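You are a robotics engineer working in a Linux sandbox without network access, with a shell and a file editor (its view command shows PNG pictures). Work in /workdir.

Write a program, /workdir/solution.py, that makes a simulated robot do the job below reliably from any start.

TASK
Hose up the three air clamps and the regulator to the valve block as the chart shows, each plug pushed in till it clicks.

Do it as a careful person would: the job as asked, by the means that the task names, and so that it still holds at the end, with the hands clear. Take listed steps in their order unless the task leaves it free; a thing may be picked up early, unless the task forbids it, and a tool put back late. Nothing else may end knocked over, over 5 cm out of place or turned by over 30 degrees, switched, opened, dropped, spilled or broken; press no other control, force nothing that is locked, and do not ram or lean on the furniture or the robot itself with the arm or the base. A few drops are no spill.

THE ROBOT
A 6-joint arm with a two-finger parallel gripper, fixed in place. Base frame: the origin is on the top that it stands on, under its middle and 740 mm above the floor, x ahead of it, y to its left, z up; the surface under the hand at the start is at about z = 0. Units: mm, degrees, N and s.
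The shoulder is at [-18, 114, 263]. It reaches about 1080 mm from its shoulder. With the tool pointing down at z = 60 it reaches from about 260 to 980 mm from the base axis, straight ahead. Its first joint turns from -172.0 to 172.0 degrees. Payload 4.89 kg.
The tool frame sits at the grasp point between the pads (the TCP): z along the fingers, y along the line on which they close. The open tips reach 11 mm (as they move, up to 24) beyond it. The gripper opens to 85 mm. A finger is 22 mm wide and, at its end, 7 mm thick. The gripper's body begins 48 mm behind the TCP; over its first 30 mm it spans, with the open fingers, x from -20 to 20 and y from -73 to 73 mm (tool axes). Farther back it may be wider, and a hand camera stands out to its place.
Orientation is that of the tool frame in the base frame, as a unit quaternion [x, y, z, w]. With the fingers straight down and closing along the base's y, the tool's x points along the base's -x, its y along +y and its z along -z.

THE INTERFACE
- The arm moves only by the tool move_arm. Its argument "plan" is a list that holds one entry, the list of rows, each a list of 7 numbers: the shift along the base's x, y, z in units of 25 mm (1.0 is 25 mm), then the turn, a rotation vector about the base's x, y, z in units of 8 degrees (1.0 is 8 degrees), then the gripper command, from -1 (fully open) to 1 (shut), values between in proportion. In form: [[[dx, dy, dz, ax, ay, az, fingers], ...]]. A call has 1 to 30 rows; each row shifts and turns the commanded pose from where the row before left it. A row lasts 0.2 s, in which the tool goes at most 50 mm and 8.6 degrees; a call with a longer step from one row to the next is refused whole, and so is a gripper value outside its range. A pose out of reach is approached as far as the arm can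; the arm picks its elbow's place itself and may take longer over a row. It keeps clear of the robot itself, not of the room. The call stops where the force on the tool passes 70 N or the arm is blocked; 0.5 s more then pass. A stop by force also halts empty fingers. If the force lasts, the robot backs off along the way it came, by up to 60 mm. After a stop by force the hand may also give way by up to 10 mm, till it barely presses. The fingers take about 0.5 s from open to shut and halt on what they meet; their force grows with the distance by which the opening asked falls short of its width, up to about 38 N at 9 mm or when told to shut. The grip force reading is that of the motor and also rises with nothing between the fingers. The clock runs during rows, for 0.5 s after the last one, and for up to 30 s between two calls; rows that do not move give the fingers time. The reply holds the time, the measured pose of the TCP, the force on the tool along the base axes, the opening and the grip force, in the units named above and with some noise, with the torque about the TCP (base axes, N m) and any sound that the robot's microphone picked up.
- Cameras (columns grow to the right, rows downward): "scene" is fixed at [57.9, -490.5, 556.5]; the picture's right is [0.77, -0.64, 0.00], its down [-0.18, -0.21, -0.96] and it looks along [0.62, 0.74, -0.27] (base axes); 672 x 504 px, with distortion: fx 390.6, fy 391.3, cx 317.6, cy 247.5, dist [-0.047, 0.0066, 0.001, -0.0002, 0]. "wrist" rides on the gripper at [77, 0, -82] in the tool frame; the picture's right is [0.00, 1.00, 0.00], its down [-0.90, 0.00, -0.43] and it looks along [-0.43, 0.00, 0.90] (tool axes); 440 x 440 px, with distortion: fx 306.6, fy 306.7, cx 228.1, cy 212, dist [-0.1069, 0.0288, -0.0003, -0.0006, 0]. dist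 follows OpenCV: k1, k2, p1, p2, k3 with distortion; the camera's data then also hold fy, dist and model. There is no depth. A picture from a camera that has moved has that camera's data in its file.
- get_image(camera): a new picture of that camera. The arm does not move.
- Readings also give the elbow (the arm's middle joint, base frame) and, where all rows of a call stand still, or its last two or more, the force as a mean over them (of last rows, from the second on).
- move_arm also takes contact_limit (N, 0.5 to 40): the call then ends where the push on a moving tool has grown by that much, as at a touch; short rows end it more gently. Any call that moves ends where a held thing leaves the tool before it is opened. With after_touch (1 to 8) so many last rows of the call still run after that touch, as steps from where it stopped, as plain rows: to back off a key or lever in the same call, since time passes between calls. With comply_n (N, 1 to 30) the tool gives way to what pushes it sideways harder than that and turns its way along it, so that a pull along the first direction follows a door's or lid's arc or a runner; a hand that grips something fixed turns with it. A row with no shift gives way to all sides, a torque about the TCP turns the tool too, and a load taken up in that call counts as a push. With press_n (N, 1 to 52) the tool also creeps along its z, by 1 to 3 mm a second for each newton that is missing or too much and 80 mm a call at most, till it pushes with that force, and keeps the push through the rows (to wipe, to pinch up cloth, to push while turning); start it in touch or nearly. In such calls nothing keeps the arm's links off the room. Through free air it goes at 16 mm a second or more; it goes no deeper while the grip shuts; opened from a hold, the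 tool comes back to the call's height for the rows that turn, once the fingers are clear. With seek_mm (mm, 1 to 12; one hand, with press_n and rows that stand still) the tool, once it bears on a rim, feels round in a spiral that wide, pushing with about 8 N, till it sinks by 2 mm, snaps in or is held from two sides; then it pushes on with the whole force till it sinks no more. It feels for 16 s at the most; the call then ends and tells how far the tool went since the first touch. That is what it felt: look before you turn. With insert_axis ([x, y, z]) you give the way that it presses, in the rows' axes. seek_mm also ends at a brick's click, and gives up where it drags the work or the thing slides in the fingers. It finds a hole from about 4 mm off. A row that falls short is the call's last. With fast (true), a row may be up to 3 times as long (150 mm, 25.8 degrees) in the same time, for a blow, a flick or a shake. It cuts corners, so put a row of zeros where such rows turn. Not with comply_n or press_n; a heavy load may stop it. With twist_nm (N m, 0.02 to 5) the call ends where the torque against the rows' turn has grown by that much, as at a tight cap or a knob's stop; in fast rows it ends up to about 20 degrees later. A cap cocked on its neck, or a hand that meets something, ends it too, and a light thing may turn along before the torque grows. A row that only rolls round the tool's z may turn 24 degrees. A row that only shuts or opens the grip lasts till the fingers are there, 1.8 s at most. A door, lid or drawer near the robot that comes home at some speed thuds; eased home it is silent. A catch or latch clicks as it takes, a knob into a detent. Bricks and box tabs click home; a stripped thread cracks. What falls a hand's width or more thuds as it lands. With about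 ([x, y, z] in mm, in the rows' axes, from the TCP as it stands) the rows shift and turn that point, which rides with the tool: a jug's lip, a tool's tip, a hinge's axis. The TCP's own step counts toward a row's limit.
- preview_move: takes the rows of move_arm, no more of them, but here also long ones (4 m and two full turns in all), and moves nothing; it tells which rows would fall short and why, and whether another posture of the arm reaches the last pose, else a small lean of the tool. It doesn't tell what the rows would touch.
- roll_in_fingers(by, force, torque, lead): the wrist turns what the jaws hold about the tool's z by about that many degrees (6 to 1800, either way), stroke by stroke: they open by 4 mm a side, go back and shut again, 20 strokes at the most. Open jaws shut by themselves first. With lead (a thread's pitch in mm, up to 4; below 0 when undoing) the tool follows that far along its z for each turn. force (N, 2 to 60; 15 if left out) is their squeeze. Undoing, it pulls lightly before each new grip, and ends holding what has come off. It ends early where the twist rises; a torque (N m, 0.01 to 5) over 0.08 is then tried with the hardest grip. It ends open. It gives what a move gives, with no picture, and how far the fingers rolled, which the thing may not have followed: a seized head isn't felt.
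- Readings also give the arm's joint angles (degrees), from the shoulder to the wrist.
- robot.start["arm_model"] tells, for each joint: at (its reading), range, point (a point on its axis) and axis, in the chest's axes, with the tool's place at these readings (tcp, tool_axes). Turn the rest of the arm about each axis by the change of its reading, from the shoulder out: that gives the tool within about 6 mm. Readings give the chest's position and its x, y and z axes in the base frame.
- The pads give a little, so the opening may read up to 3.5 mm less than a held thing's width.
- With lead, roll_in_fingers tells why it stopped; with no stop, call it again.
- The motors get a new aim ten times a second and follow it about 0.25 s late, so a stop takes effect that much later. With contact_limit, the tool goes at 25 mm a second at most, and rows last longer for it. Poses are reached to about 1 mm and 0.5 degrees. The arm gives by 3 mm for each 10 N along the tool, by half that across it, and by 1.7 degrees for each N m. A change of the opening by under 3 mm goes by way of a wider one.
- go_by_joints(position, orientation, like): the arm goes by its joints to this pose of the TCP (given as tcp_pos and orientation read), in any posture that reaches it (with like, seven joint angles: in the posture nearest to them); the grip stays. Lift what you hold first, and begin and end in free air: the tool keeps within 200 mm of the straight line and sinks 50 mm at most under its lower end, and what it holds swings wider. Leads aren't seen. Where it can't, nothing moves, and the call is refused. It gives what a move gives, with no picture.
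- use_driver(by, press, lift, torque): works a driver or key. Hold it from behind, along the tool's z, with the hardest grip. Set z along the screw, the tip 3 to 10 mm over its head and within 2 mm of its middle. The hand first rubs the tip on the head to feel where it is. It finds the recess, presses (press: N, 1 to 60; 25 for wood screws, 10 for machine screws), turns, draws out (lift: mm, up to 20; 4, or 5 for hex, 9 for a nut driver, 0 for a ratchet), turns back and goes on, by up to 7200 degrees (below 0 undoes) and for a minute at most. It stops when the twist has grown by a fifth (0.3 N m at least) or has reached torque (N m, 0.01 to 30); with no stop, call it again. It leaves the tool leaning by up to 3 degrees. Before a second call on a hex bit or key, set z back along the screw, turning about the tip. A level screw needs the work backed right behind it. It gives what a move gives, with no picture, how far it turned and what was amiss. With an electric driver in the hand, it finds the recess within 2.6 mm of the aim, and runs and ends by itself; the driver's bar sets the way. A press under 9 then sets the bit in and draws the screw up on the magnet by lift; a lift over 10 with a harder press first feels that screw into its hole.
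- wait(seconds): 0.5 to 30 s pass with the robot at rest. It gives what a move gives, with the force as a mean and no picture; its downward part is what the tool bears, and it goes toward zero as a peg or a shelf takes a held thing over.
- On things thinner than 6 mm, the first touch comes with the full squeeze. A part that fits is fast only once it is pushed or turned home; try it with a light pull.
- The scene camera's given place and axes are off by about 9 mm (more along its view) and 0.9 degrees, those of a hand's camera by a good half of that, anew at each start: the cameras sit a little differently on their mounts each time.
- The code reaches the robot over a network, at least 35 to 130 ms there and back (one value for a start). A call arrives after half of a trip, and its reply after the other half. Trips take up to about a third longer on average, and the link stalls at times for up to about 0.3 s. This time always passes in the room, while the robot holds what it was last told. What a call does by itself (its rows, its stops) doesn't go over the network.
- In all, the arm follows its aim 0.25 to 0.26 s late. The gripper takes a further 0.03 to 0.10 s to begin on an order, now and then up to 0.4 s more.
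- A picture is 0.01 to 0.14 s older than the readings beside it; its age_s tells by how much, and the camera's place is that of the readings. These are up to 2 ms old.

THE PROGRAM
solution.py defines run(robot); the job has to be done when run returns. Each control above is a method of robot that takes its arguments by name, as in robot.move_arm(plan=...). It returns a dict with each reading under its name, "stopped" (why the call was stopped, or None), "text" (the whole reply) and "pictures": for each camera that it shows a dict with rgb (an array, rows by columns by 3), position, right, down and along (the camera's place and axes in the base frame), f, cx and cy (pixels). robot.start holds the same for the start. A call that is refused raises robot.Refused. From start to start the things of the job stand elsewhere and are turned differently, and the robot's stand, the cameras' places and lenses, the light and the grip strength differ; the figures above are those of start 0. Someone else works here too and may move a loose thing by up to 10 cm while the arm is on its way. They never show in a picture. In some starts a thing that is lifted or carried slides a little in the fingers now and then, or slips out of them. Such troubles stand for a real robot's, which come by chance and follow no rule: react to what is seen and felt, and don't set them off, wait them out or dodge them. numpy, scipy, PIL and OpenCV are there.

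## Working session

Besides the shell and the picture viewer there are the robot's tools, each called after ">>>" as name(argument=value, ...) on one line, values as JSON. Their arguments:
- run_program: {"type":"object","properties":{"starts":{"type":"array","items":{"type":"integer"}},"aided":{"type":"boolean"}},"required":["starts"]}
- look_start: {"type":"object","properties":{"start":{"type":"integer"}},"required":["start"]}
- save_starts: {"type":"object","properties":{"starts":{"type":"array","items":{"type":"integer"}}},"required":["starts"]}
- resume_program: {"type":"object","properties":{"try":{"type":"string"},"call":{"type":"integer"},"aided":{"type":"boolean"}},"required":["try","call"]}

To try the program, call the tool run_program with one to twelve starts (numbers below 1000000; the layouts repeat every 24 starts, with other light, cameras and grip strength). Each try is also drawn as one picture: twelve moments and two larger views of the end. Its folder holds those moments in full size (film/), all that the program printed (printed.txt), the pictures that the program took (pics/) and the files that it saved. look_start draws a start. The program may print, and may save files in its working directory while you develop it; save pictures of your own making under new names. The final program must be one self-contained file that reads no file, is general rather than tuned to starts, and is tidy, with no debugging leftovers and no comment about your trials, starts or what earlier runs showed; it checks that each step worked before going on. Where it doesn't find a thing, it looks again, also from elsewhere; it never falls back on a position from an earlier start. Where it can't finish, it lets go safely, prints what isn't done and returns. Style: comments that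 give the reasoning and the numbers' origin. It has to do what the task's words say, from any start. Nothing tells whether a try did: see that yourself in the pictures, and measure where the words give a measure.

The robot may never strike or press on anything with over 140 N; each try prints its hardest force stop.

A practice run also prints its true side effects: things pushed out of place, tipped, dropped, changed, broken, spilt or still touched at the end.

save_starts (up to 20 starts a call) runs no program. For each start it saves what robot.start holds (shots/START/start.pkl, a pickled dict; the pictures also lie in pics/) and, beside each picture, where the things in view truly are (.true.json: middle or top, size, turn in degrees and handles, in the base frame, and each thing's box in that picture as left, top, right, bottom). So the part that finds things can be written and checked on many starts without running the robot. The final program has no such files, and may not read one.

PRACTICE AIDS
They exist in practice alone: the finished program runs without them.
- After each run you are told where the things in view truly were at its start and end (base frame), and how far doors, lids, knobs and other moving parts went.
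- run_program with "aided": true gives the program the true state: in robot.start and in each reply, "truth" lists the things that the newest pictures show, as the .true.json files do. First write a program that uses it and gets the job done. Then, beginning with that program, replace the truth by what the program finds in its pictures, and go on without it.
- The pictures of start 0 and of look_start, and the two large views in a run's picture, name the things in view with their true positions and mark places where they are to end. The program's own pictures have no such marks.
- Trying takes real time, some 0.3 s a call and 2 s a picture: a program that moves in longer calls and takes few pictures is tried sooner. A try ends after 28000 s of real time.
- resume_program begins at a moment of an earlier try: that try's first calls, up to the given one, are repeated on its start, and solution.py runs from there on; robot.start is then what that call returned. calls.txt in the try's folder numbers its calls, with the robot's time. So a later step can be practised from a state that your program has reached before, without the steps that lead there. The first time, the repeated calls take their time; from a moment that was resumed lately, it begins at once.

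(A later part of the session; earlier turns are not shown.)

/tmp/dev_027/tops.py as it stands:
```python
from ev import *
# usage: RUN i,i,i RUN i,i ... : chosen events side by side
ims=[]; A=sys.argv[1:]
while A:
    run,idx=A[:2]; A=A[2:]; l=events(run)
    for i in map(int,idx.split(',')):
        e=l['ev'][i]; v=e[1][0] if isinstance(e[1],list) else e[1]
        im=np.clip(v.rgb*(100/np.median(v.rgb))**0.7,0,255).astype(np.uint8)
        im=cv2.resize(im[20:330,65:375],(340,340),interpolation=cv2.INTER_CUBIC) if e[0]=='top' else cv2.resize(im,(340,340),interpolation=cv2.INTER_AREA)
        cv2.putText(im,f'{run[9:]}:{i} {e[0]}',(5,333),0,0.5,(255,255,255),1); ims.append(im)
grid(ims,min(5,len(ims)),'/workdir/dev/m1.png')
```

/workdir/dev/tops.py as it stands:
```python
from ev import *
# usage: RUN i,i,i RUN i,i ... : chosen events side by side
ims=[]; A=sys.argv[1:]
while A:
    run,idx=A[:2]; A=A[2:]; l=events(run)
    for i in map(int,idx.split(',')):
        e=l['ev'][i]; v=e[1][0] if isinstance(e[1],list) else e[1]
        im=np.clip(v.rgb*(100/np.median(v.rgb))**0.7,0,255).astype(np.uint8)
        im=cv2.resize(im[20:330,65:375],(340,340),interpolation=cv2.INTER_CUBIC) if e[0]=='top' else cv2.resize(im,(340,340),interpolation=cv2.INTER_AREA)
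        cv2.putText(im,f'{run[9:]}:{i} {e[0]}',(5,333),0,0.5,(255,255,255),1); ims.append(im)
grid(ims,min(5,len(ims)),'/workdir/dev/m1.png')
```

>>> run_program(starts=[216,227,232,233,240,251,256,257,228,230,238,224])

```text
start 216: the program ran to its end; ended at 1382 s after 776 calls; force stops 0; side effects: none; picture: runs/031_start216/film.png
truly, at the start (base frame, mm): red air hose middle [437.0, 128.0, 4.0]; red hose plug middle [318.0, 179.0, 8.0], turned 56.0 degrees; red hose plug middle [344.0, 218.0, 8.0], turned 56.0 degrees; blue air hose middle [408.0, 267.0, 4.0]; blue hose plug middle [279.0, 277.0, 8.0], turned 75.0 degrees; blue hose plug middle [292.0, 323.0, 8.0], turned 75.0 degrees; yellow air hose middle [425.0, 596.0, 17.0]; yellow hose plug middle [382.0, 477.0, 10.0], turned -16.0 degrees; yellow hose plug middle [357.0, 493.0, 10.0], turned -39.0 degrees; blue air hose middle [402.0, 470.0, 4.0]; blue hose plug middle [286.0, 528.0, 8.0], turned 54.0 degrees; blue hose plug middle [314.0, 563.0, 8.0], turned 54.0 degrees; yellow air hose middle [404.0, 667.0, 4.0]; yellow hose plug middle [286.0, 619.0, 8.0], turned 101.0 degrees; yellow hose plug middle [274.0, 664.0, 8.0], turned 101.0 degrees; blue air hose middle [468.0, 678.0, 10.0]
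truly, at the end (base frame, mm): red air hose middle [338.0, 349.0, 37.0]; red hose plug middle [219.0, 255.0, 50.0], turned 90.0 degrees; red hose plug middle [219.0, 442.0, 50.0], turned 90.0 degrees; blue air hose middle [334.0, 445.0, 35.0]; blue hose plug middle [219.0, 337.0, 50.0], turned 90.0 degrees; blue hose plug middle [219.0, 550.0, 50.0], turned 90.0 degrees; yellow air hose middle [331.0, 485.0, 34.0]; yellow hose plug middle [219.0, 586.0, 50.0], turned -90.0 degrees; yellow hose plug middle [219.0, 373.0, 50.0], turned -89.0 degrees; blue air hose middle [329.0, 603.0, 35.0]; blue hose plug middle [219.0, 478.0, 50.0], turned 91.0 degrees; blue hose plug middle [219.0, 726.0, 50.0], turned 89.0 degrees; yellow air hose middle [329.0, 637.0, 33.0]; yellow hose plug middle [219.0, 514.0, 50.0], turned 91.0 degrees; yellow hose plug middle [220.0, 762.0, 50.0], turned 89.0 degrees; blue air hose middle [335.0, 722.0, 36.0]
RESULT 14 1382.0 []

start 227: the program ran to its end; ended at 1265 s after 700 calls; force stops 0; side effects: none; picture: runs/031_start227/film.png
truly, at the start (base frame, mm): red air hose middle [281.0, -301.0, 9.0]; red hose plug middle [169.0, -236.0, 8.0], turned 50.0 degrees; red hose plug middle [192.0, -211.0, 8.0], turned 54.0 degrees; blue air hose middle [307.0, -291.0, 6.0]; blue hose plug middle [264.0, -175.0, 9.0], turned -153.0 degrees; blue hose plug middle [292.0, -165.0, 8.0], turned -178.0 degrees; yellow air hose middle [442.0, -292.0, 4.0]; yellow hose plug middle [411.0, -167.0, 8.0], turned 4.0 degrees; yellow hose plug middle [458.0, -164.0, 8.0], turned 3.0 degrees; blue air hose middle [529.0, -277.0, 4.0]; blue hose plug middle [546.0, -148.0, 8.0], turned -18.0 degrees; blue hose plug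 middle [590.0, -164.0, 8.0], turned -18.0 degrees; yellow air hose middle [646.0, -268.0, 4.0]; yellow hose plug middle [645.0, -139.0, 8.0], turned -10.0 degrees; yellow hose plug middle [692.0, -147.0, 8.0], turned -10.0 degrees; blue air hose middle [826.0, -269.0, 14.0]
truly, at the end (base frame, mm): red air hose middle [371.0, -185.0, 44.0]; red hose plug middle [255.0, -69.0, 50.0], turned 1.0 degrees; red hose plug middle [442.0, -69.0, 50.0], turned 0.0 degrees; blue air hose middle [457.0, -170.0, 43.0]; blue hose plug middle [550.0, -69.0, 50.0], turned 180.0 degrees; blue hose plug middle [338.0, -69.0, 50.0], turned -178.0 degrees; yellow air hose middle [480.0, -169.0, 42.0]; yellow hose plug middle [373.0, -69.0, 50.0], turned 0.0 degrees; yellow hose plug middle [586.0, -69.0, 50.0], turned -1.0 degrees; blue air hose middle [603.0, -177.0, 29.0]; blue hose plug middle [478.0, -69.0, 50.0], turned 1.0 degrees; blue hose plug middle [727.0, -69.0, 50.0], turned -1.0 degrees; yellow air hose middle [638.0, -178.0, 30.0]; yellow hose plug middle [514.0, -69.0, 50.0], turned 1.0 degrees; yellow hose plug middle [763.0, -69.0, 50.0], turned -1.0 degrees; blue air hose middle [722.0, -177.0, 29.0]
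RESULT 14 1265.3 ['thud']

start 232: the program ran to its end; ended at 1155 s after 606 calls; force stops 0; side effects: hose yellow is still touched; picture: runs/031_start232/film.png
truly, at the start (base frame, mm): red air hose middle [380.0, 217.0, 4.0]; red hose plug middle [266.0, 156.0, 8.0], turned 107.0 degrees; red hose plug middle [252.0, 201.0, 8.0], turned 108.0 degrees; blue air hose middle [442.0, 374.0, 4.0]; blue hose plug middle [317.0, 342.0, 8.0], turned 94.0 degrees; blue hose plug middle [315.0, 385.0, 8.0], turned 97.0 degrees; yellow air hose middle [376.0, 405.0, 7.0]; yellow hose plug middle [255.0, 375.0, 10.0], turned -68.0 degrees; yellow hose plug middle [251.0, 407.0, 8.0], turned -96.0 degrees; blue air hose middle [357.0, 467.0, 6.0]; blue hose plug middle [234.0, 496.0, 8.0], turned 67.0 degrees; blue hose plug middle [242.0, 525.0, 8.0], turned 72.0 degrees; yellow air hose middle [380.0, 667.0, 8.0]; yellow hose plug middle [314.0, 562.0, 9.0], turned -27.0 degrees; yellow hose plug middle [277.0, 593.0, 8.0], turned -56.0 degrees; blue air hose middle [348.0, 683.0, 12.0]
truly, at the end (base frame, mm): red air hose middle [380.0, 217.0, 4.0]; red hose plug middle [266.0, 156.0, 8.0], turned 107.0 degrees; red hose plug middle [252.0, 201.0, 8.0], turned 108.0 degrees; blue air hose middle [319.0, 482.0, 25.0]; blue hose plug middle [283.0, 336.0, 8.0], turned 153.0 degrees; blue hose plug middle [167.0, 500.0, 50.0], turned 89.0 degrees; yellow air hose middle [226.0, 447.0, 107.0]; yellow hose plug middle [168.0, 536.0, 50.0], turned -90.0 degrees; yellow hose plug middle [169.0, 323.0, 50.0], turned -91.0 degrees; blue air hose middle [276.0, 552.0, 34.0]; blue hose plug middle [167.0, 429.0, 50.0], turned 91.0 degrees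; yellow air hose middle [273.0, 606.0, 36.0]; yellow hose plug middle [167.0, 465.0, 50.0], turned -88.0 degrees; blue air hose middle [277.0, 661.0, 37.0]; blue hose plug middle [167.0, 572.0, 50.0], turned -90.0 degrees; yellow air hose middle [283.0, 711.0, 39.0]
RESULT 11 1154.8 []

start 233: the program ran to its end; ended at 631 s after 331 calls; force stops 0; side effects: none; picture: runs/031_start233/film.png
truly, at the start (base frame, mm): red air hose middle [215.0, -255.0, 4.0]; red hose plug middle [186.0, -129.0, 8.0], turned 2.0 degrees; red hose plug middle [233.0, -128.0, 8.0], turned 2.0 degrees; blue air hose middle [366.0, -330.0, 4.0]; blue hose plug middle [325.0, -208.0, 8.0], turned 8.0 degrees; blue hose plug middle [372.0, -202.0, 8.0], turned 8.0 degrees; yellow air hose middle [449.0, -282.0, 4.0]; yellow hose plug middle [441.0, -153.0, 8.0], turned -7.0 degrees; yellow hose plug middle [487.0, -158.0, 8.0], turned -7.0 degrees; blue air hose middle [576.0, -244.0, 4.0]; blue hose plug middle [554.0, -117.0, 8.0], turned 0.0 degrees; blue hose plug middle [601.0, -117.0, 8.0], turned 0.0 degrees; yellow air hose middle [752.0, -259.0, 19.0]; yellow hose plug middle [667.0, -166.0, 9.0], turned -122.0 degrees; yellow hose plug middle [690.0, -151.0, 8.0], turned -150.0 degrees; blue air hose middle [814.0, -297.0, 19.0]
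truly, at the end (base frame, mm): red air hose middle [215.0, -255.0, 4.0]; red hose plug middle [186.0, -129.0, 8.0], turned 2.0 degrees; red hose plug middle [233.0, -128.0, 8.0], turned 2.0 degrees; blue air hose middle [366.0, -330.0, 4.0]; blue hose plug middle [325.0, -208.0, 8.0], turned 8.0 degrees; blue hose plug middle [372.0, -202.0, 8.0], turned 8.0 degrees; yellow air hose middle [449.0, -282.0, 4.0]; yellow hose plug middle [441.0, -153.0, 8.0], turned -7.0 degrees; yellow hose plug middle [487.0, -158.0, 8.0], turned -7.0 degrees; blue air hose middle [602.0, -179.0, 38.0]; blue hose plug middle [478.0, -69.0, 50.0], turned 1.0 degrees; blue hose plug middle [727.0, -69.0, 50.0], turned -1.0 degrees; yellow air hose middle [638.0, -178.0, 37.0]; yellow hose plug middle [763.0, -69.0, 50.0], turned 179.0 degrees; yellow hose plug middle [514.0, -69.0, 50.0], turned -179.0 degrees; blue air hose middle [811.0, -259.0, 18.0]
RESULT 4 630.7 []

start 240: the program ran to its end; ended at 1394 s after 793 calls; force stops 0; side effects: none; picture: runs/031_start240/film.png
truly, at the start (base frame, mm): red air hose middle [437.0, 128.0, 4.0]; red hose plug middle [318.0, 179.0, 8.0], turned 56.0 degrees; red hose plug middle [344.0, 218.0, 8.0], turned 56.0 degrees; blue air hose middle [408.0, 267.0, 4.0]; blue hose plug middle [279.0, 277.0, 8.0], turned 75.0 degrees; blue hose plug middle [292.0, 323.0, 8.0], turned 75.0 degrees; yellow air hose middle [425.0, 596.0, 17.0]; yellow hose plug middle [382.0, 477.0, 10.0], turned -16.0 degrees; yellow hose plug middle [357.0, 493.0, 10.0], turned -39.0 degrees; blue air hose middle [402.0, 470.0, 4.0]; blue hose plug middle [286.0, 528.0, 8.0], turned 54.0 degrees; blue hose plug middle [314.0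, 563.0, 8.0], turned 54.0 degrees; yellow air hose middle [404.0, 667.0, 4.0]; yellow hose plug middle [286.0, 619.0, 8.0], turned 101.0 degrees; yellow hose plug middle [274.0, 664.0, 8.0], turned 101.0 degrees; blue air hose middle [468.0, 678.0, 10.0]
truly, at the end (base frame, mm): red air hose middle [338.0, 349.0, 38.0]; red hose plug middle [219.0, 255.0, 50.0], turned 90.0 degrees; red hose plug middle [219.0, 442.0, 50.0], turned 90.0 degrees; blue air hose middle [335.0, 445.0, 38.0]; blue hose plug middle [219.0, 337.0, 50.0], turned 91.0 degrees; blue hose plug middle [219.0, 550.0, 50.0], turned 90.0 degrees; yellow air hose middle [332.0, 485.0, 35.0]; yellow hose plug middle [219.0, 586.0, 50.0], turned -90.0 degrees; yellow hose plug middle [219.0, 373.0, 50.0], turned -89.0 degrees; blue air hose middle [328.0, 603.0, 35.0]; blue hose plug middle [219.0, 478.0, 50.0], turned 91.0 degrees; blue hose plug middle [219.0, 726.0, 50.0], turned 89.0 degrees; yellow air hose middle [329.0, 638.0, 33.0]; yellow hose plug middle [219.0, 514.0, 50.0], turned 91.0 degrees; yellow hose plug middle [219.0, 762.0, 50.0], turned 89.0 degrees; blue air hose middle [335.0, 722.0, 36.0]
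RESULT 14 1394.1 []

start 251: the program ran to its end; ended at 1776 s after 959 calls; force stops 0; side effects: none; picture: runs/031_start251/film.png
truly, at the start (base frame, mm): red air hose middle [281.0, -301.0, 9.0]; red hose plug middle [169.0, -236.0, 8.0], turned 50.0 degrees; red hose plug middle [192.0, -211.0, 8.0], turned 54.0 degrees; blue air hose middle [307.0, -291.0, 6.0]; blue hose plug middle [264.0, -175.0, 9.0], turned -153.0 degrees; blue hose plug middle [292.0, -165.0, 8.0], turned -178.0 degrees; yellow air hose middle [442.0, -292.0, 4.0]; yellow hose plug middle [411.0, -167.0, 8.0], turned 4.0 degrees; yellow hose plug middle [458.0, -164.0, 8.0], turned 3.0 degrees; blue air hose middle [529.0, -277.0, 4.0]; blue hose plug middle [546.0, -148.0, 8.0], turned -18.0 degrees; blue hose plug middle [590.0, -164.0, 8.0], turned -18.0 degrees; yellow air hose middle [646.0, -268.0, 4.0]; yellow hose plug middle [645.0, -139.0, 8.0], turned -10.0 degrees; yellow hose plug middle [692.0, -147.0, 8.0], turned -10.0 degrees; blue air hose middle [826.0, -269.0, 14.0]
truly, at the end (base frame, mm): red air hose middle [345.0, -189.0, 42.0]; red hose plug middle [255.0, -69.0, 50.0], turned 0.0 degrees; red hose plug middle [442.0, -69.0, 50.0], turned 0.0 degrees; blue air hose middle [443.0, -185.0, 40.0]; blue hose plug middle [550.0, -69.0, 50.0], turned 179.0 degrees; blue hose plug middle [337.0, -69.0, 50.0], turned -179.0 degrees; yellow air hose middle [482.0, -155.0, 42.0]; yellow hose plug middle [373.0, -69.0, 50.0], turned 0.0 degrees; yellow hose plug middle [586.0, -69.0, 50.0], turned 0.0 degrees; blue air hose middle [602.0, -177.0, 28.0]; blue hose plug middle [478.0, -69.0, 50.0], turned 1.0 degrees; blue hose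 plug middle [727.0, -69.0, 50.0], turned -1.0 degrees; yellow air hose middle [633.0, -173.0, 25.0]; yellow hose plug middle [514.0, -69.0, 50.0], turned 1.0 degrees; yellow hose plug middle [763.0, -69.0, 50.0], turned -1.0 degrees; blue air hose middle [721.0, -182.0, 27.0]
RESULT 14 1775.5 []

start 256: the program ran to its end; ended at 1411 s after 751 calls; force stops 0; side effects: hose yellow is still touched; picture: runs/031_start256/film.png
truly, at the start (base frame, mm): red air hose middle [383.0, 216.0, 4.0]; red hose plug middle [268.0, 156.0, 8.0], turned 107.0 degrees; red hose plug middle [254.0, 201.0, 8.0], turned 107.0 degrees; blue air hose middle [445.0, 374.0, 4.0]; blue hose plug middle [320.0, 341.0, 8.0], turned 94.0 degrees; blue hose plug middle [317.0, 384.0, 8.0], turned 97.0 degrees; yellow air hose middle [378.0, 404.0, 7.0]; yellow hose plug middle [257.0, 374.0, 10.0], turned -68.0 degrees; yellow hose plug middle [254.0, 406.0, 8.0], turned -96.0 degrees; blue air hose middle [360.0, 466.0, 6.0]; blue hose plug middle [237.0, 495.0, 8.0], turned 66.0 degrees; blue hose plug middle [245.0, 524.0, 8.0], turned 72.0 degrees; yellow air hose middle [383.0, 666.0, 8.0]; yellow hose plug middle [317.0, 561.0, 9.0], turned -27.0 degrees; yellow hose plug middle [280.0, 592.0, 8.0], turned -56.0 degrees; blue air hose middle [350.0, 682.0, 12.0]
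truly, at the end (base frame, mm): red air hose middle [383.0, 216.0, 4.0]; red hose plug middle [268.0, 156.0, 8.0], turned 107.0 degrees; red hose plug middle [254.0, 201.0, 8.0], turned 107.0 degrees; blue air hose middle [319.0, 472.0, 24.0]; blue hose plug middle [272.0, 327.0, 8.0], turned 149.0 degrees; blue hose plug middle [169.0, 500.0, 50.0], turned 90.0 degrees; yellow air hose middle [229.0, 446.0, 107.0]; yellow hose plug middle [170.0, 536.0, 50.0], turned -90.0 degrees; yellow hose plug middle [172.0, 323.0, 50.0], turned -91.0 degrees; blue air hose middle [269.0, 559.0, 35.0]; blue hose plug middle [169.0, 428.0, 50.0], turned 91.0 degrees; blue hose plug middle [170.0, 677.0, 50.0], turned 90.0 degrees; yellow air hose middle [277.0, 594.0, 32.0]; yellow hose plug middle [170.0, 713.0, 50.0], turned -91.0 degrees; yellow hose plug middle [169.0, 464.0, 50.0], turned -89.0 degrees; blue air hose middle [287.0, 674.0, 44.0]
RESULT 11 1410.7 []

start 257: the program ran to its end; ended at 758 s after 382 calls; force stops 0; side effects: none; picture: runs/031_start257/film.png
truly, at the start (base frame, mm): red air hose middle [215.0, -255.0, 4.0]; red hose plug middle [186.0, -129.0, 8.0], turned 2.0 degrees; red hose plug middle [233.0, -128.0, 8.0], turned 2.0 degrees; blue air hose middle [366.0, -330.0, 4.0]; blue hose plug middle [325.0, -208.0, 8.0], turned 8.0 degrees; blue hose plug middle [372.0, -202.0, 8.0], turned 8.0 degrees; yellow air hose middle [449.0, -282.0, 4.0]; yellow hose plug middle [441.0, -153.0, 8.0], turned -7.0 degrees; yellow hose plug middle [487.0, -158.0, 8.0], turned -7.0 degrees; blue air hose middle [576.0, -244.0, 4.0]; blue hose plug middle [554.0, -117.0, 8.0], turned 0.0 degrees; blue hose plug middle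 [601.0, -117.0, 8.0], turned 0.0 degrees; yellow air hose middle [752.0, -259.0, 19.0]; yellow hose plug middle [667.0, -166.0, 9.0], turned -122.0 degrees; yellow hose plug middle [690.0, -151.0, 8.0], turned -150.0 degrees; blue air hose middle [814.0, -297.0, 19.0]
truly, at the end (base frame, mm): red air hose middle [215.0, -255.0, 4.0]; red hose plug middle [186.0, -129.0, 8.0], turned 2.0 degrees; red hose plug middle [233.0, -128.0, 8.0], turned 2.0 degrees; blue air hose middle [366.0, -330.0, 4.0]; blue hose plug middle [325.0, -208.0, 8.0], turned 8.0 degrees; blue hose plug middle [372.0, -202.0, 8.0], turned 8.0 degrees; yellow air hose middle [449.0, -282.0, 4.0]; yellow hose plug middle [441.0, -153.0, 8.0], turned -7.0 degrees; yellow hose plug middle [487.0, -158.0, 8.0], turned -7.0 degrees; blue air hose middle [603.0, -179.0, 37.0]; blue hose plug middle [478.0, -70.0, 50.0], turned 1.0 degrees; blue hose plug middle [727.0, -69.0, 50.0], turned -1.0 degrees; yellow air hose middle [824.0, -223.0, 16.0]; yellow hose plug middle [941.0, -173.0, 9.0], turned 123.0 degrees; yellow hose plug middle [927.0, -150.0, 9.0], turned 115.0 degrees; blue air hose middle [790.0, -241.0, 10.0]
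RESULT 3 758.2 []

start 228: the program ran to its end; ended at 2473 s after 1449 calls; force stops 0; side effects: none; picture: runs/031_start228/film.png
truly, at the start (base frame, mm): red air hose middle [370.0, 103.0, 4.0]; red hose plug middle [243.0, 131.0, 8.0], turned 67.0 degrees; red hose plug middle [262.0, 174.0, 8.0], turned 67.0 degrees; blue air hose middle [382.0, 285.0, 6.0]; blue hose plug middle [264.0, 241.0, 9.0], turned -64.0 degrees; blue hose plug middle [259.0, 280.0, 8.0], turned -94.0 degrees; yellow air hose middle [366.0, 350.0, 6.0]; yellow hose plug middle [239.0, 342.0, 8.0], turned 83.0 degrees; yellow hose plug middle [240.0, 384.0, 8.0], turned 84.0 degrees; blue air hose middle [337.0, 444.0, 4.0]; blue hose plug middle [216.0, 489.0, 8.0], turned 59.0 degrees; blue hose plug middle [241.0, 529.0, 8.0], turned 59.0 degrees; yellow air hose middle [360.0, 690.0, 13.0]; yellow hose plug middle [277.0, 596.0, 9.0], turned -35.0 degrees; yellow hose plug middle [253.0, 624.0, 9.0], turned -62.0 degrees; blue air hose middle [351.0, 629.0, 8.0]
truly, at the end (base frame, mm): red air hose middle [289.0, 298.0, 43.0]; red hose plug middle [169.0, 205.0, 50.0], turned 91.0 degrees; red hose plug middle [170.0, 392.0, 50.0], turned 89.0 degrees; blue air hose middle [285.0, 392.0, 42.0]; blue hose plug middle [169.0, 500.0, 50.0], turned -91.0 degrees; blue hose plug middle [169.0, 287.0, 50.0], turned -89.0 degrees; yellow air hose middle [285.0, 430.0, 38.0]; yellow hose plug middle [169.0, 323.0, 50.0], turned 91.0 degrees; yellow hose plug middle [169.0, 536.0, 50.0], turned 90.0 degrees; blue air hose middle [277.0, 545.0, 33.0]; blue hose plug middle [170.0, 428.0, 50.0], turned 91.0 degrees; blue hose plug middle [169.0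, 677.0, 50.0], turned 90.0 degrees; yellow air hose middle [263.0, 577.0, 35.0]; yellow hose plug middle [169.0, 712.0, 50.0], turned -92.0 degrees; yellow hose plug middle [169.0, 464.0, 50.0], turned -90.0 degrees; blue air hose middle [283.0, 573.0, 20.0]
RESULT 13 2472.4 []

start 230: the program ran to its end; ended at 1770 s after 995 calls; force stops 0; side effects: none; picture: runs/031_start230/film.png
truly, at the start (base frame, mm): red air hose middle [449.0, 163.0, 4.0]; red hose plug middle [325.0, 199.0, 8.0], turned 64.0 degrees; red hose plug middle [341.0, 232.0, 8.0], turned 68.0 degrees; blue air hose middle [389.0, 286.0, 4.0]; blue hose plug middle [268.0, 322.0, 8.0], turned 62.0 degrees; blue hose plug middle [284.0, 364.0, 8.0], turned 62.0 degrees; yellow air hose middle [468.0, 482.0, 4.0]; yellow hose plug middle [345.0, 443.0, 8.0], turned 97.0 degrees; yellow hose plug middle [339.0, 490.0, 8.0], turned 97.0 degrees; blue air hose middle [410.0, 598.0, 4.0]; blue hose plug middle [291.0, 549.0, 8.0], turned 102.0 degrees; blue hose plug middle [281.0, 595.0, 8.0], turned 102.0 degrees; yellow air hose middle [407.0, 692.0, 11.0]; yellow hose plug middle [289.0, 649.0, 9.0], turned -64.0 degrees; yellow hose plug middle [283.0, 676.0, 8.0], turned -89.0 degrees; blue air hose middle [407.0, 720.0, 5.0]
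truly, at the end (base frame, mm): red air hose middle [337.0, 350.0, 39.0]; red hose plug middle [218.0, 255.0, 50.0], turned 91.0 degrees; red hose plug middle [218.0, 442.0, 50.0], turned 90.0 degrees; blue air hose middle [333.0, 445.0, 39.0]; blue hose plug middle [218.0, 337.0, 50.0], turned 91.0 degrees; blue hose plug middle [218.0, 550.0, 50.0], turned 89.0 degrees; yellow air hose middle [331.0, 485.0, 32.0]; yellow hose plug middle [218.0, 373.0, 50.0], turned 91.0 degrees; yellow hose plug middle [218.0, 586.0, 50.0], turned 89.0 degrees; blue air hose middle [326.0, 603.0, 31.0]; blue hose plug middle [218.0, 479.0, 50.0], turned 91.0 degrees; blue hose plug middle [218.0, 727.0, 50.0], turned 89.0 degrees; yellow air hose middle [323.0, 650.0, 33.0]; yellow hose plug middle [218.0, 763.0, 50.0], turned -90.0 degrees; yellow hose plug middle [218.0, 515.0, 50.0], turned -89.0 degrees; blue air hose middle [335.0, 724.0, 38.0]
RESULT 14 1769.8 []

start 238: the program ran to its end; ended at 1399 s after 792 calls; force stops 0; side effects: none; picture: runs/031_start238/film.png
truly, at the start (base frame, mm): red air hose middle [176.0, -308.0, 4.0]; red hose plug middle [200.0, -181.0, 8.0], turned -21.0 degrees; red hose plug middle [244.0, -199.0, 8.0], turned -21.0 degrees; blue air hose middle [328.0, -309.0, 4.0]; blue hose plug middle [311.0, -181.0, 8.0], turned -3.0 degrees; blue hose plug middle [358.0, -184.0, 8.0], turned -3.0 degrees; yellow air hose middle [466.0, -280.0, 4.0]; yellow hose plug middle [410.0, -164.0, 8.0], turned 15.0 degrees; yellow hose plug middle [456.0, -152.0, 8.0], turned 15.0 degrees; blue air hose middle [563.0, -259.0, 6.0]; blue hose plug middle [540.0, -130.0, 8.0], turned 0.0 degrees; blue hose plug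 middle [598.0, -135.0, 8.0], turned -5.0 degrees; yellow air hose middle [578.0, -291.0, 9.0]; yellow hose plug middle [643.0, -183.0, 9.0], turned -40.0 degrees; yellow hose plug middle [671.0, -202.0, 9.0], turned -38.0 degrees; blue air hose middle [833.0, -312.0, 9.0]
truly, at the end (base frame, mm): red air hose middle [349.0, -188.0, 38.0]; red hose plug middle [255.0, -69.0, 50.0], turned 0.0 degrees; red hose plug middle [442.0, -69.0, 50.0], turned 0.0 degrees; blue air hose middle [446.0, -185.0, 38.0]; blue hose plug middle [337.0, -69.0, 50.0], turned 1.0 degrees; blue hose plug middle [550.0, -69.0, 50.0], turned 0.0 degrees; yellow air hose middle [480.0, -184.0, 35.0]; yellow hose plug middle [373.0, -69.0, 50.0], turned 1.0 degrees; yellow hose plug middle [586.0, -69.0, 50.0], turned 0.0 degrees; blue air hose middle [609.0, -176.0, 30.0]; blue hose plug middle [478.0, -69.0, 50.0], turned 1.0 degrees; blue hose plug middle [727.0, -69.0, 50.0], turned -1.0 degrees; yellow air hose middle [630.0, -177.0, 31.0]; yellow hose plug middle [514.0, -69.0, 50.0], turned 0.0 degrees; yellow hose plug middle [762.0, -69.0, 50.0], turned -1.0 degrees; blue air hose middle [726.0, -183.0, 31.0]
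RESULT 14 1399.3 []

start 224: the program ran to its end; ended at 1376 s after 782 calls; force stops 0; side effects: none; picture: runs/031_start224/film.png
truly, at the start (base frame, mm): red air hose middle [460.0, 192.0, 4.0]; red hose plug middle [337.0, 153.0, 8.0], turned 97.0 degrees; red hose plug middle [331.0, 199.0, 8.0], turned 98.0 degrees; blue air hose middle [395.0, 349.0, 5.0]; blue hose plug middle [302.0, 260.0, 8.0], turned 123.0 degrees; blue hose plug middle [275.0, 300.0, 8.0], turned 122.0 degrees; yellow air hose middle [433.0, 344.0, 13.0]; yellow hose plug middle [308.0, 357.0, 8.0], turned -92.0 degrees; yellow hose plug middle [317.0, 391.0, 8.0], turned -114.0 degrees; blue air hose middle [394.0, 444.0, 6.0]; blue hose plug middle [271.0, 483.0, 8.0], turned 63.0 degrees; blue hose plug middle [291.0, 521.0, 8.0], turned 64.0 degrees; yellow air hose middle [462.0, 553.0, 4.0]; yellow hose plug middle [334.0, 565.0, 8.0], turned 74.0 degrees; yellow hose plug middle [347.0, 610.0, 8.0], turned 74.0 degrees; blue air hose middle [395.0, 689.0, 4.0]
truly, at the end (base frame, mm): red air hose middle [338.0, 300.0, 41.0]; red hose plug middle [219.0, 205.0, 50.0], turned 90.0 degrees; red hose plug middle [219.0, 392.0, 50.0], turned 90.0 degrees; blue air hose middle [335.0, 391.0, 40.0]; blue hose plug middle [219.0, 287.0, 50.0], turned 90.0 degrees; blue hose plug middle [219.0, 500.0, 50.0], turned 90.0 degrees; yellow air hose middle [334.0, 429.0, 37.0]; yellow hose plug middle [219.0, 536.0, 50.0], turned -90.0 degrees; yellow hose plug middle [219.0, 323.0, 50.0], turned -90.0 degrees; blue air hose middle [329.0, 551.0, 34.0]; blue hose plug middle [219.0, 428.0, 50.0], turned 92.0 degrees; blue hose plug middle [219.0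, 676.0, 50.0], turned 89.0 degrees; yellow air hose middle [328.0, 588.0, 31.0]; yellow hose plug middle [219.0, 464.0, 50.0], turned 91.0 degrees; yellow hose plug middle [219.0, 713.0, 50.0], turned 89.0 degrees; blue air hose middle [336.0, 673.0, 35.0]
RESULT 14 1375.8 []
```

```bash
cd /workdir/dev; for s in 232 256 233 257; do echo == $s; tail -n 14 /workdir/runs/031_start$s/out.txt | grep -v "^Not done\|RESULT\|crossed" | cut -c1-190; done
```

```text
== 232
  hooked [107. -44. 159.] [ 0. -2. -4.]
  hooked [107. -45. 158.] [-0. -1. -4.]
  hooked [107. -44. 162.] [ 0. -3. -5.]
  hooked [107. -44. 172.] [-1. -4. -9.]
  hooked [105. -41. 180.] [ -1.  -4. -16.]
Stopped early: a hose is caught on the hand
  hooked [105. -43. 166.] [-0. -1. -3.]
  hooked [106. -44. 166.] [-0. -2. -4.]
  hooked [106. -44. 166.] [-0. -2. -4.]
  hooked [106. -43. 169.] [-0. -2. -5.]
  hooked [106. -43. 176.] [ -0.  -4. -10.]
  hooked [105. -40. 183.] [  0.  -4. -15.]
== 256
  hooked [107. -45. 158.] [-0. -2. -3.]
  hooked [108. -45. 158.] [ 0. -3. -4.]
  hooked [108. -44. 163.] [-0. -3. -5.]
  hooked [107. -43. 172.] [ -0.  -4. -10.]
  hooked [105. -41. 180.] [  0.  -6. -16.]
Stopped early: a hose is caught on the hand
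  hooked [106. -43. 165.] [-0. -0. -3.]
  hooked [106. -44. 166.] [-0. -2. -4.]
  hooked [106. -44. 165.] [ 0. -2. -4.]
  hooked [106. -44. 169.] [ 0. -3. -6.]
  hooked [105. -43. 176.] [  0.  -3. -10.]
  hooked [104. -40. 184.] [ -1.  -3. -16.]
== 233
  stopped [ 314. -144.   51.] [ 0. -0.  0.]
  stopped [ 312. -153.   51.] [ 0. -1.  0.]
  stopped [ 310. -162.   51.] [1. 0. 1.]
  stopped [ 312. -166.   53.] [ 1. -1.  1.]
  stopped [ 312. -171.   57.] [-0. -0. -0.]
  hooked [ 309. -180.   61.] [ 0. -0.  0.]
  hooked [ 308. -140.  176.] [-0.  0.  0.]
  hooked [ 306. -100.  233.] [ 0. -0.  1.]
  hooked [ 306. -100.  241.] [0. 0. 0.]
  hooked [ 304. -100.  249.] [ 1.  0. -0.]
  hooked [304. -99. 253.] [ 1. -0. -0.]
Stopped early: a hose is caught on the hand
== 257
  mate (y(386,-24,-40|0.98), 35, 6) (y(496,-86,-64|0.89), 50, 13) (y(513,-107,-58|0.85), 48, 12) 108
  pick y(385,-26,-42|1.00) [body a-5 l45 y30 r0 o42 e[0. 0.] c6.2] h2.4 f2 w19.4  move
  lay [322. -48.] 0 11.6
  hooked [ 355. -105.  157.] [-0.  0.  0.]
  hooked [ 354. -106.  172.] [-0.  0. -1.]
  hooked [ 353. -104.  186.] [ 1.  0. -0.]
  hooked [ 351. -104.  203.] [ 1. -1. -1.]
  hooked [ 349. -103.  213.] [-1.  1. -0.]
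  hooked [ 346. -101.  237.] [1. 1. 0.]
Stopped early: a hose is caught on the hand
  hooked [ 344. -101.  246.] [0. 0. 0.]
  hooked [343. -99. 258.] [-0.  0.  1.]
```

```bash
cd /workdir/dev; grep -B6 -m1 "hooked \[10" /workdir/runs/031_start232/out.txt | cut -c1-220; A=""; for s in 232 233 257; do n=$(ls /workdir/runs/031_start$s/ev | wc -l); k=$(grep -o "^#[0-9]*" /workdir/runs/031_start$s/out.txt | tail -1 | tr -d '#'); echo $s $k $n; A="$A 031_start$s $k,$((k+3)),$((k+5))"; done; python3 tops.py $A 031_start232 $(( $(ls /workdir/runs/031_start232/ev | wc -l) - 1 )); ls /workdir/runs/031_start232/film | tail -3
```

```text
  GREEN OPEN r0 seen [-3.5  0.2] 4 s0.97 f0.6 | [-0.5  2.2  0.8] False | [ 0.7 17.9  0.7] True
#46 c530 t954 survey -86
  hose [b(-50,-164,5|0.96), b(-8,-162,8|0.91)] 1
  legs 5.0 5.0
  pick b(-8,-161,8|0.97) [body a-6 l45 y0 r0 o30 e[8. 1.] c1.4] h1.2 f1 w17.8  
  2A r0 seen [-0.2  3. ] -2 s0.96 f0.6 | [ 0.5 16.4  0.6] True
  hooked [106. -44. 156.] [ 0. -2. -4.]
232 46 61
233 27 36
257 32 42
09_883s.png
10_1039s.png
11_1155s.png
```

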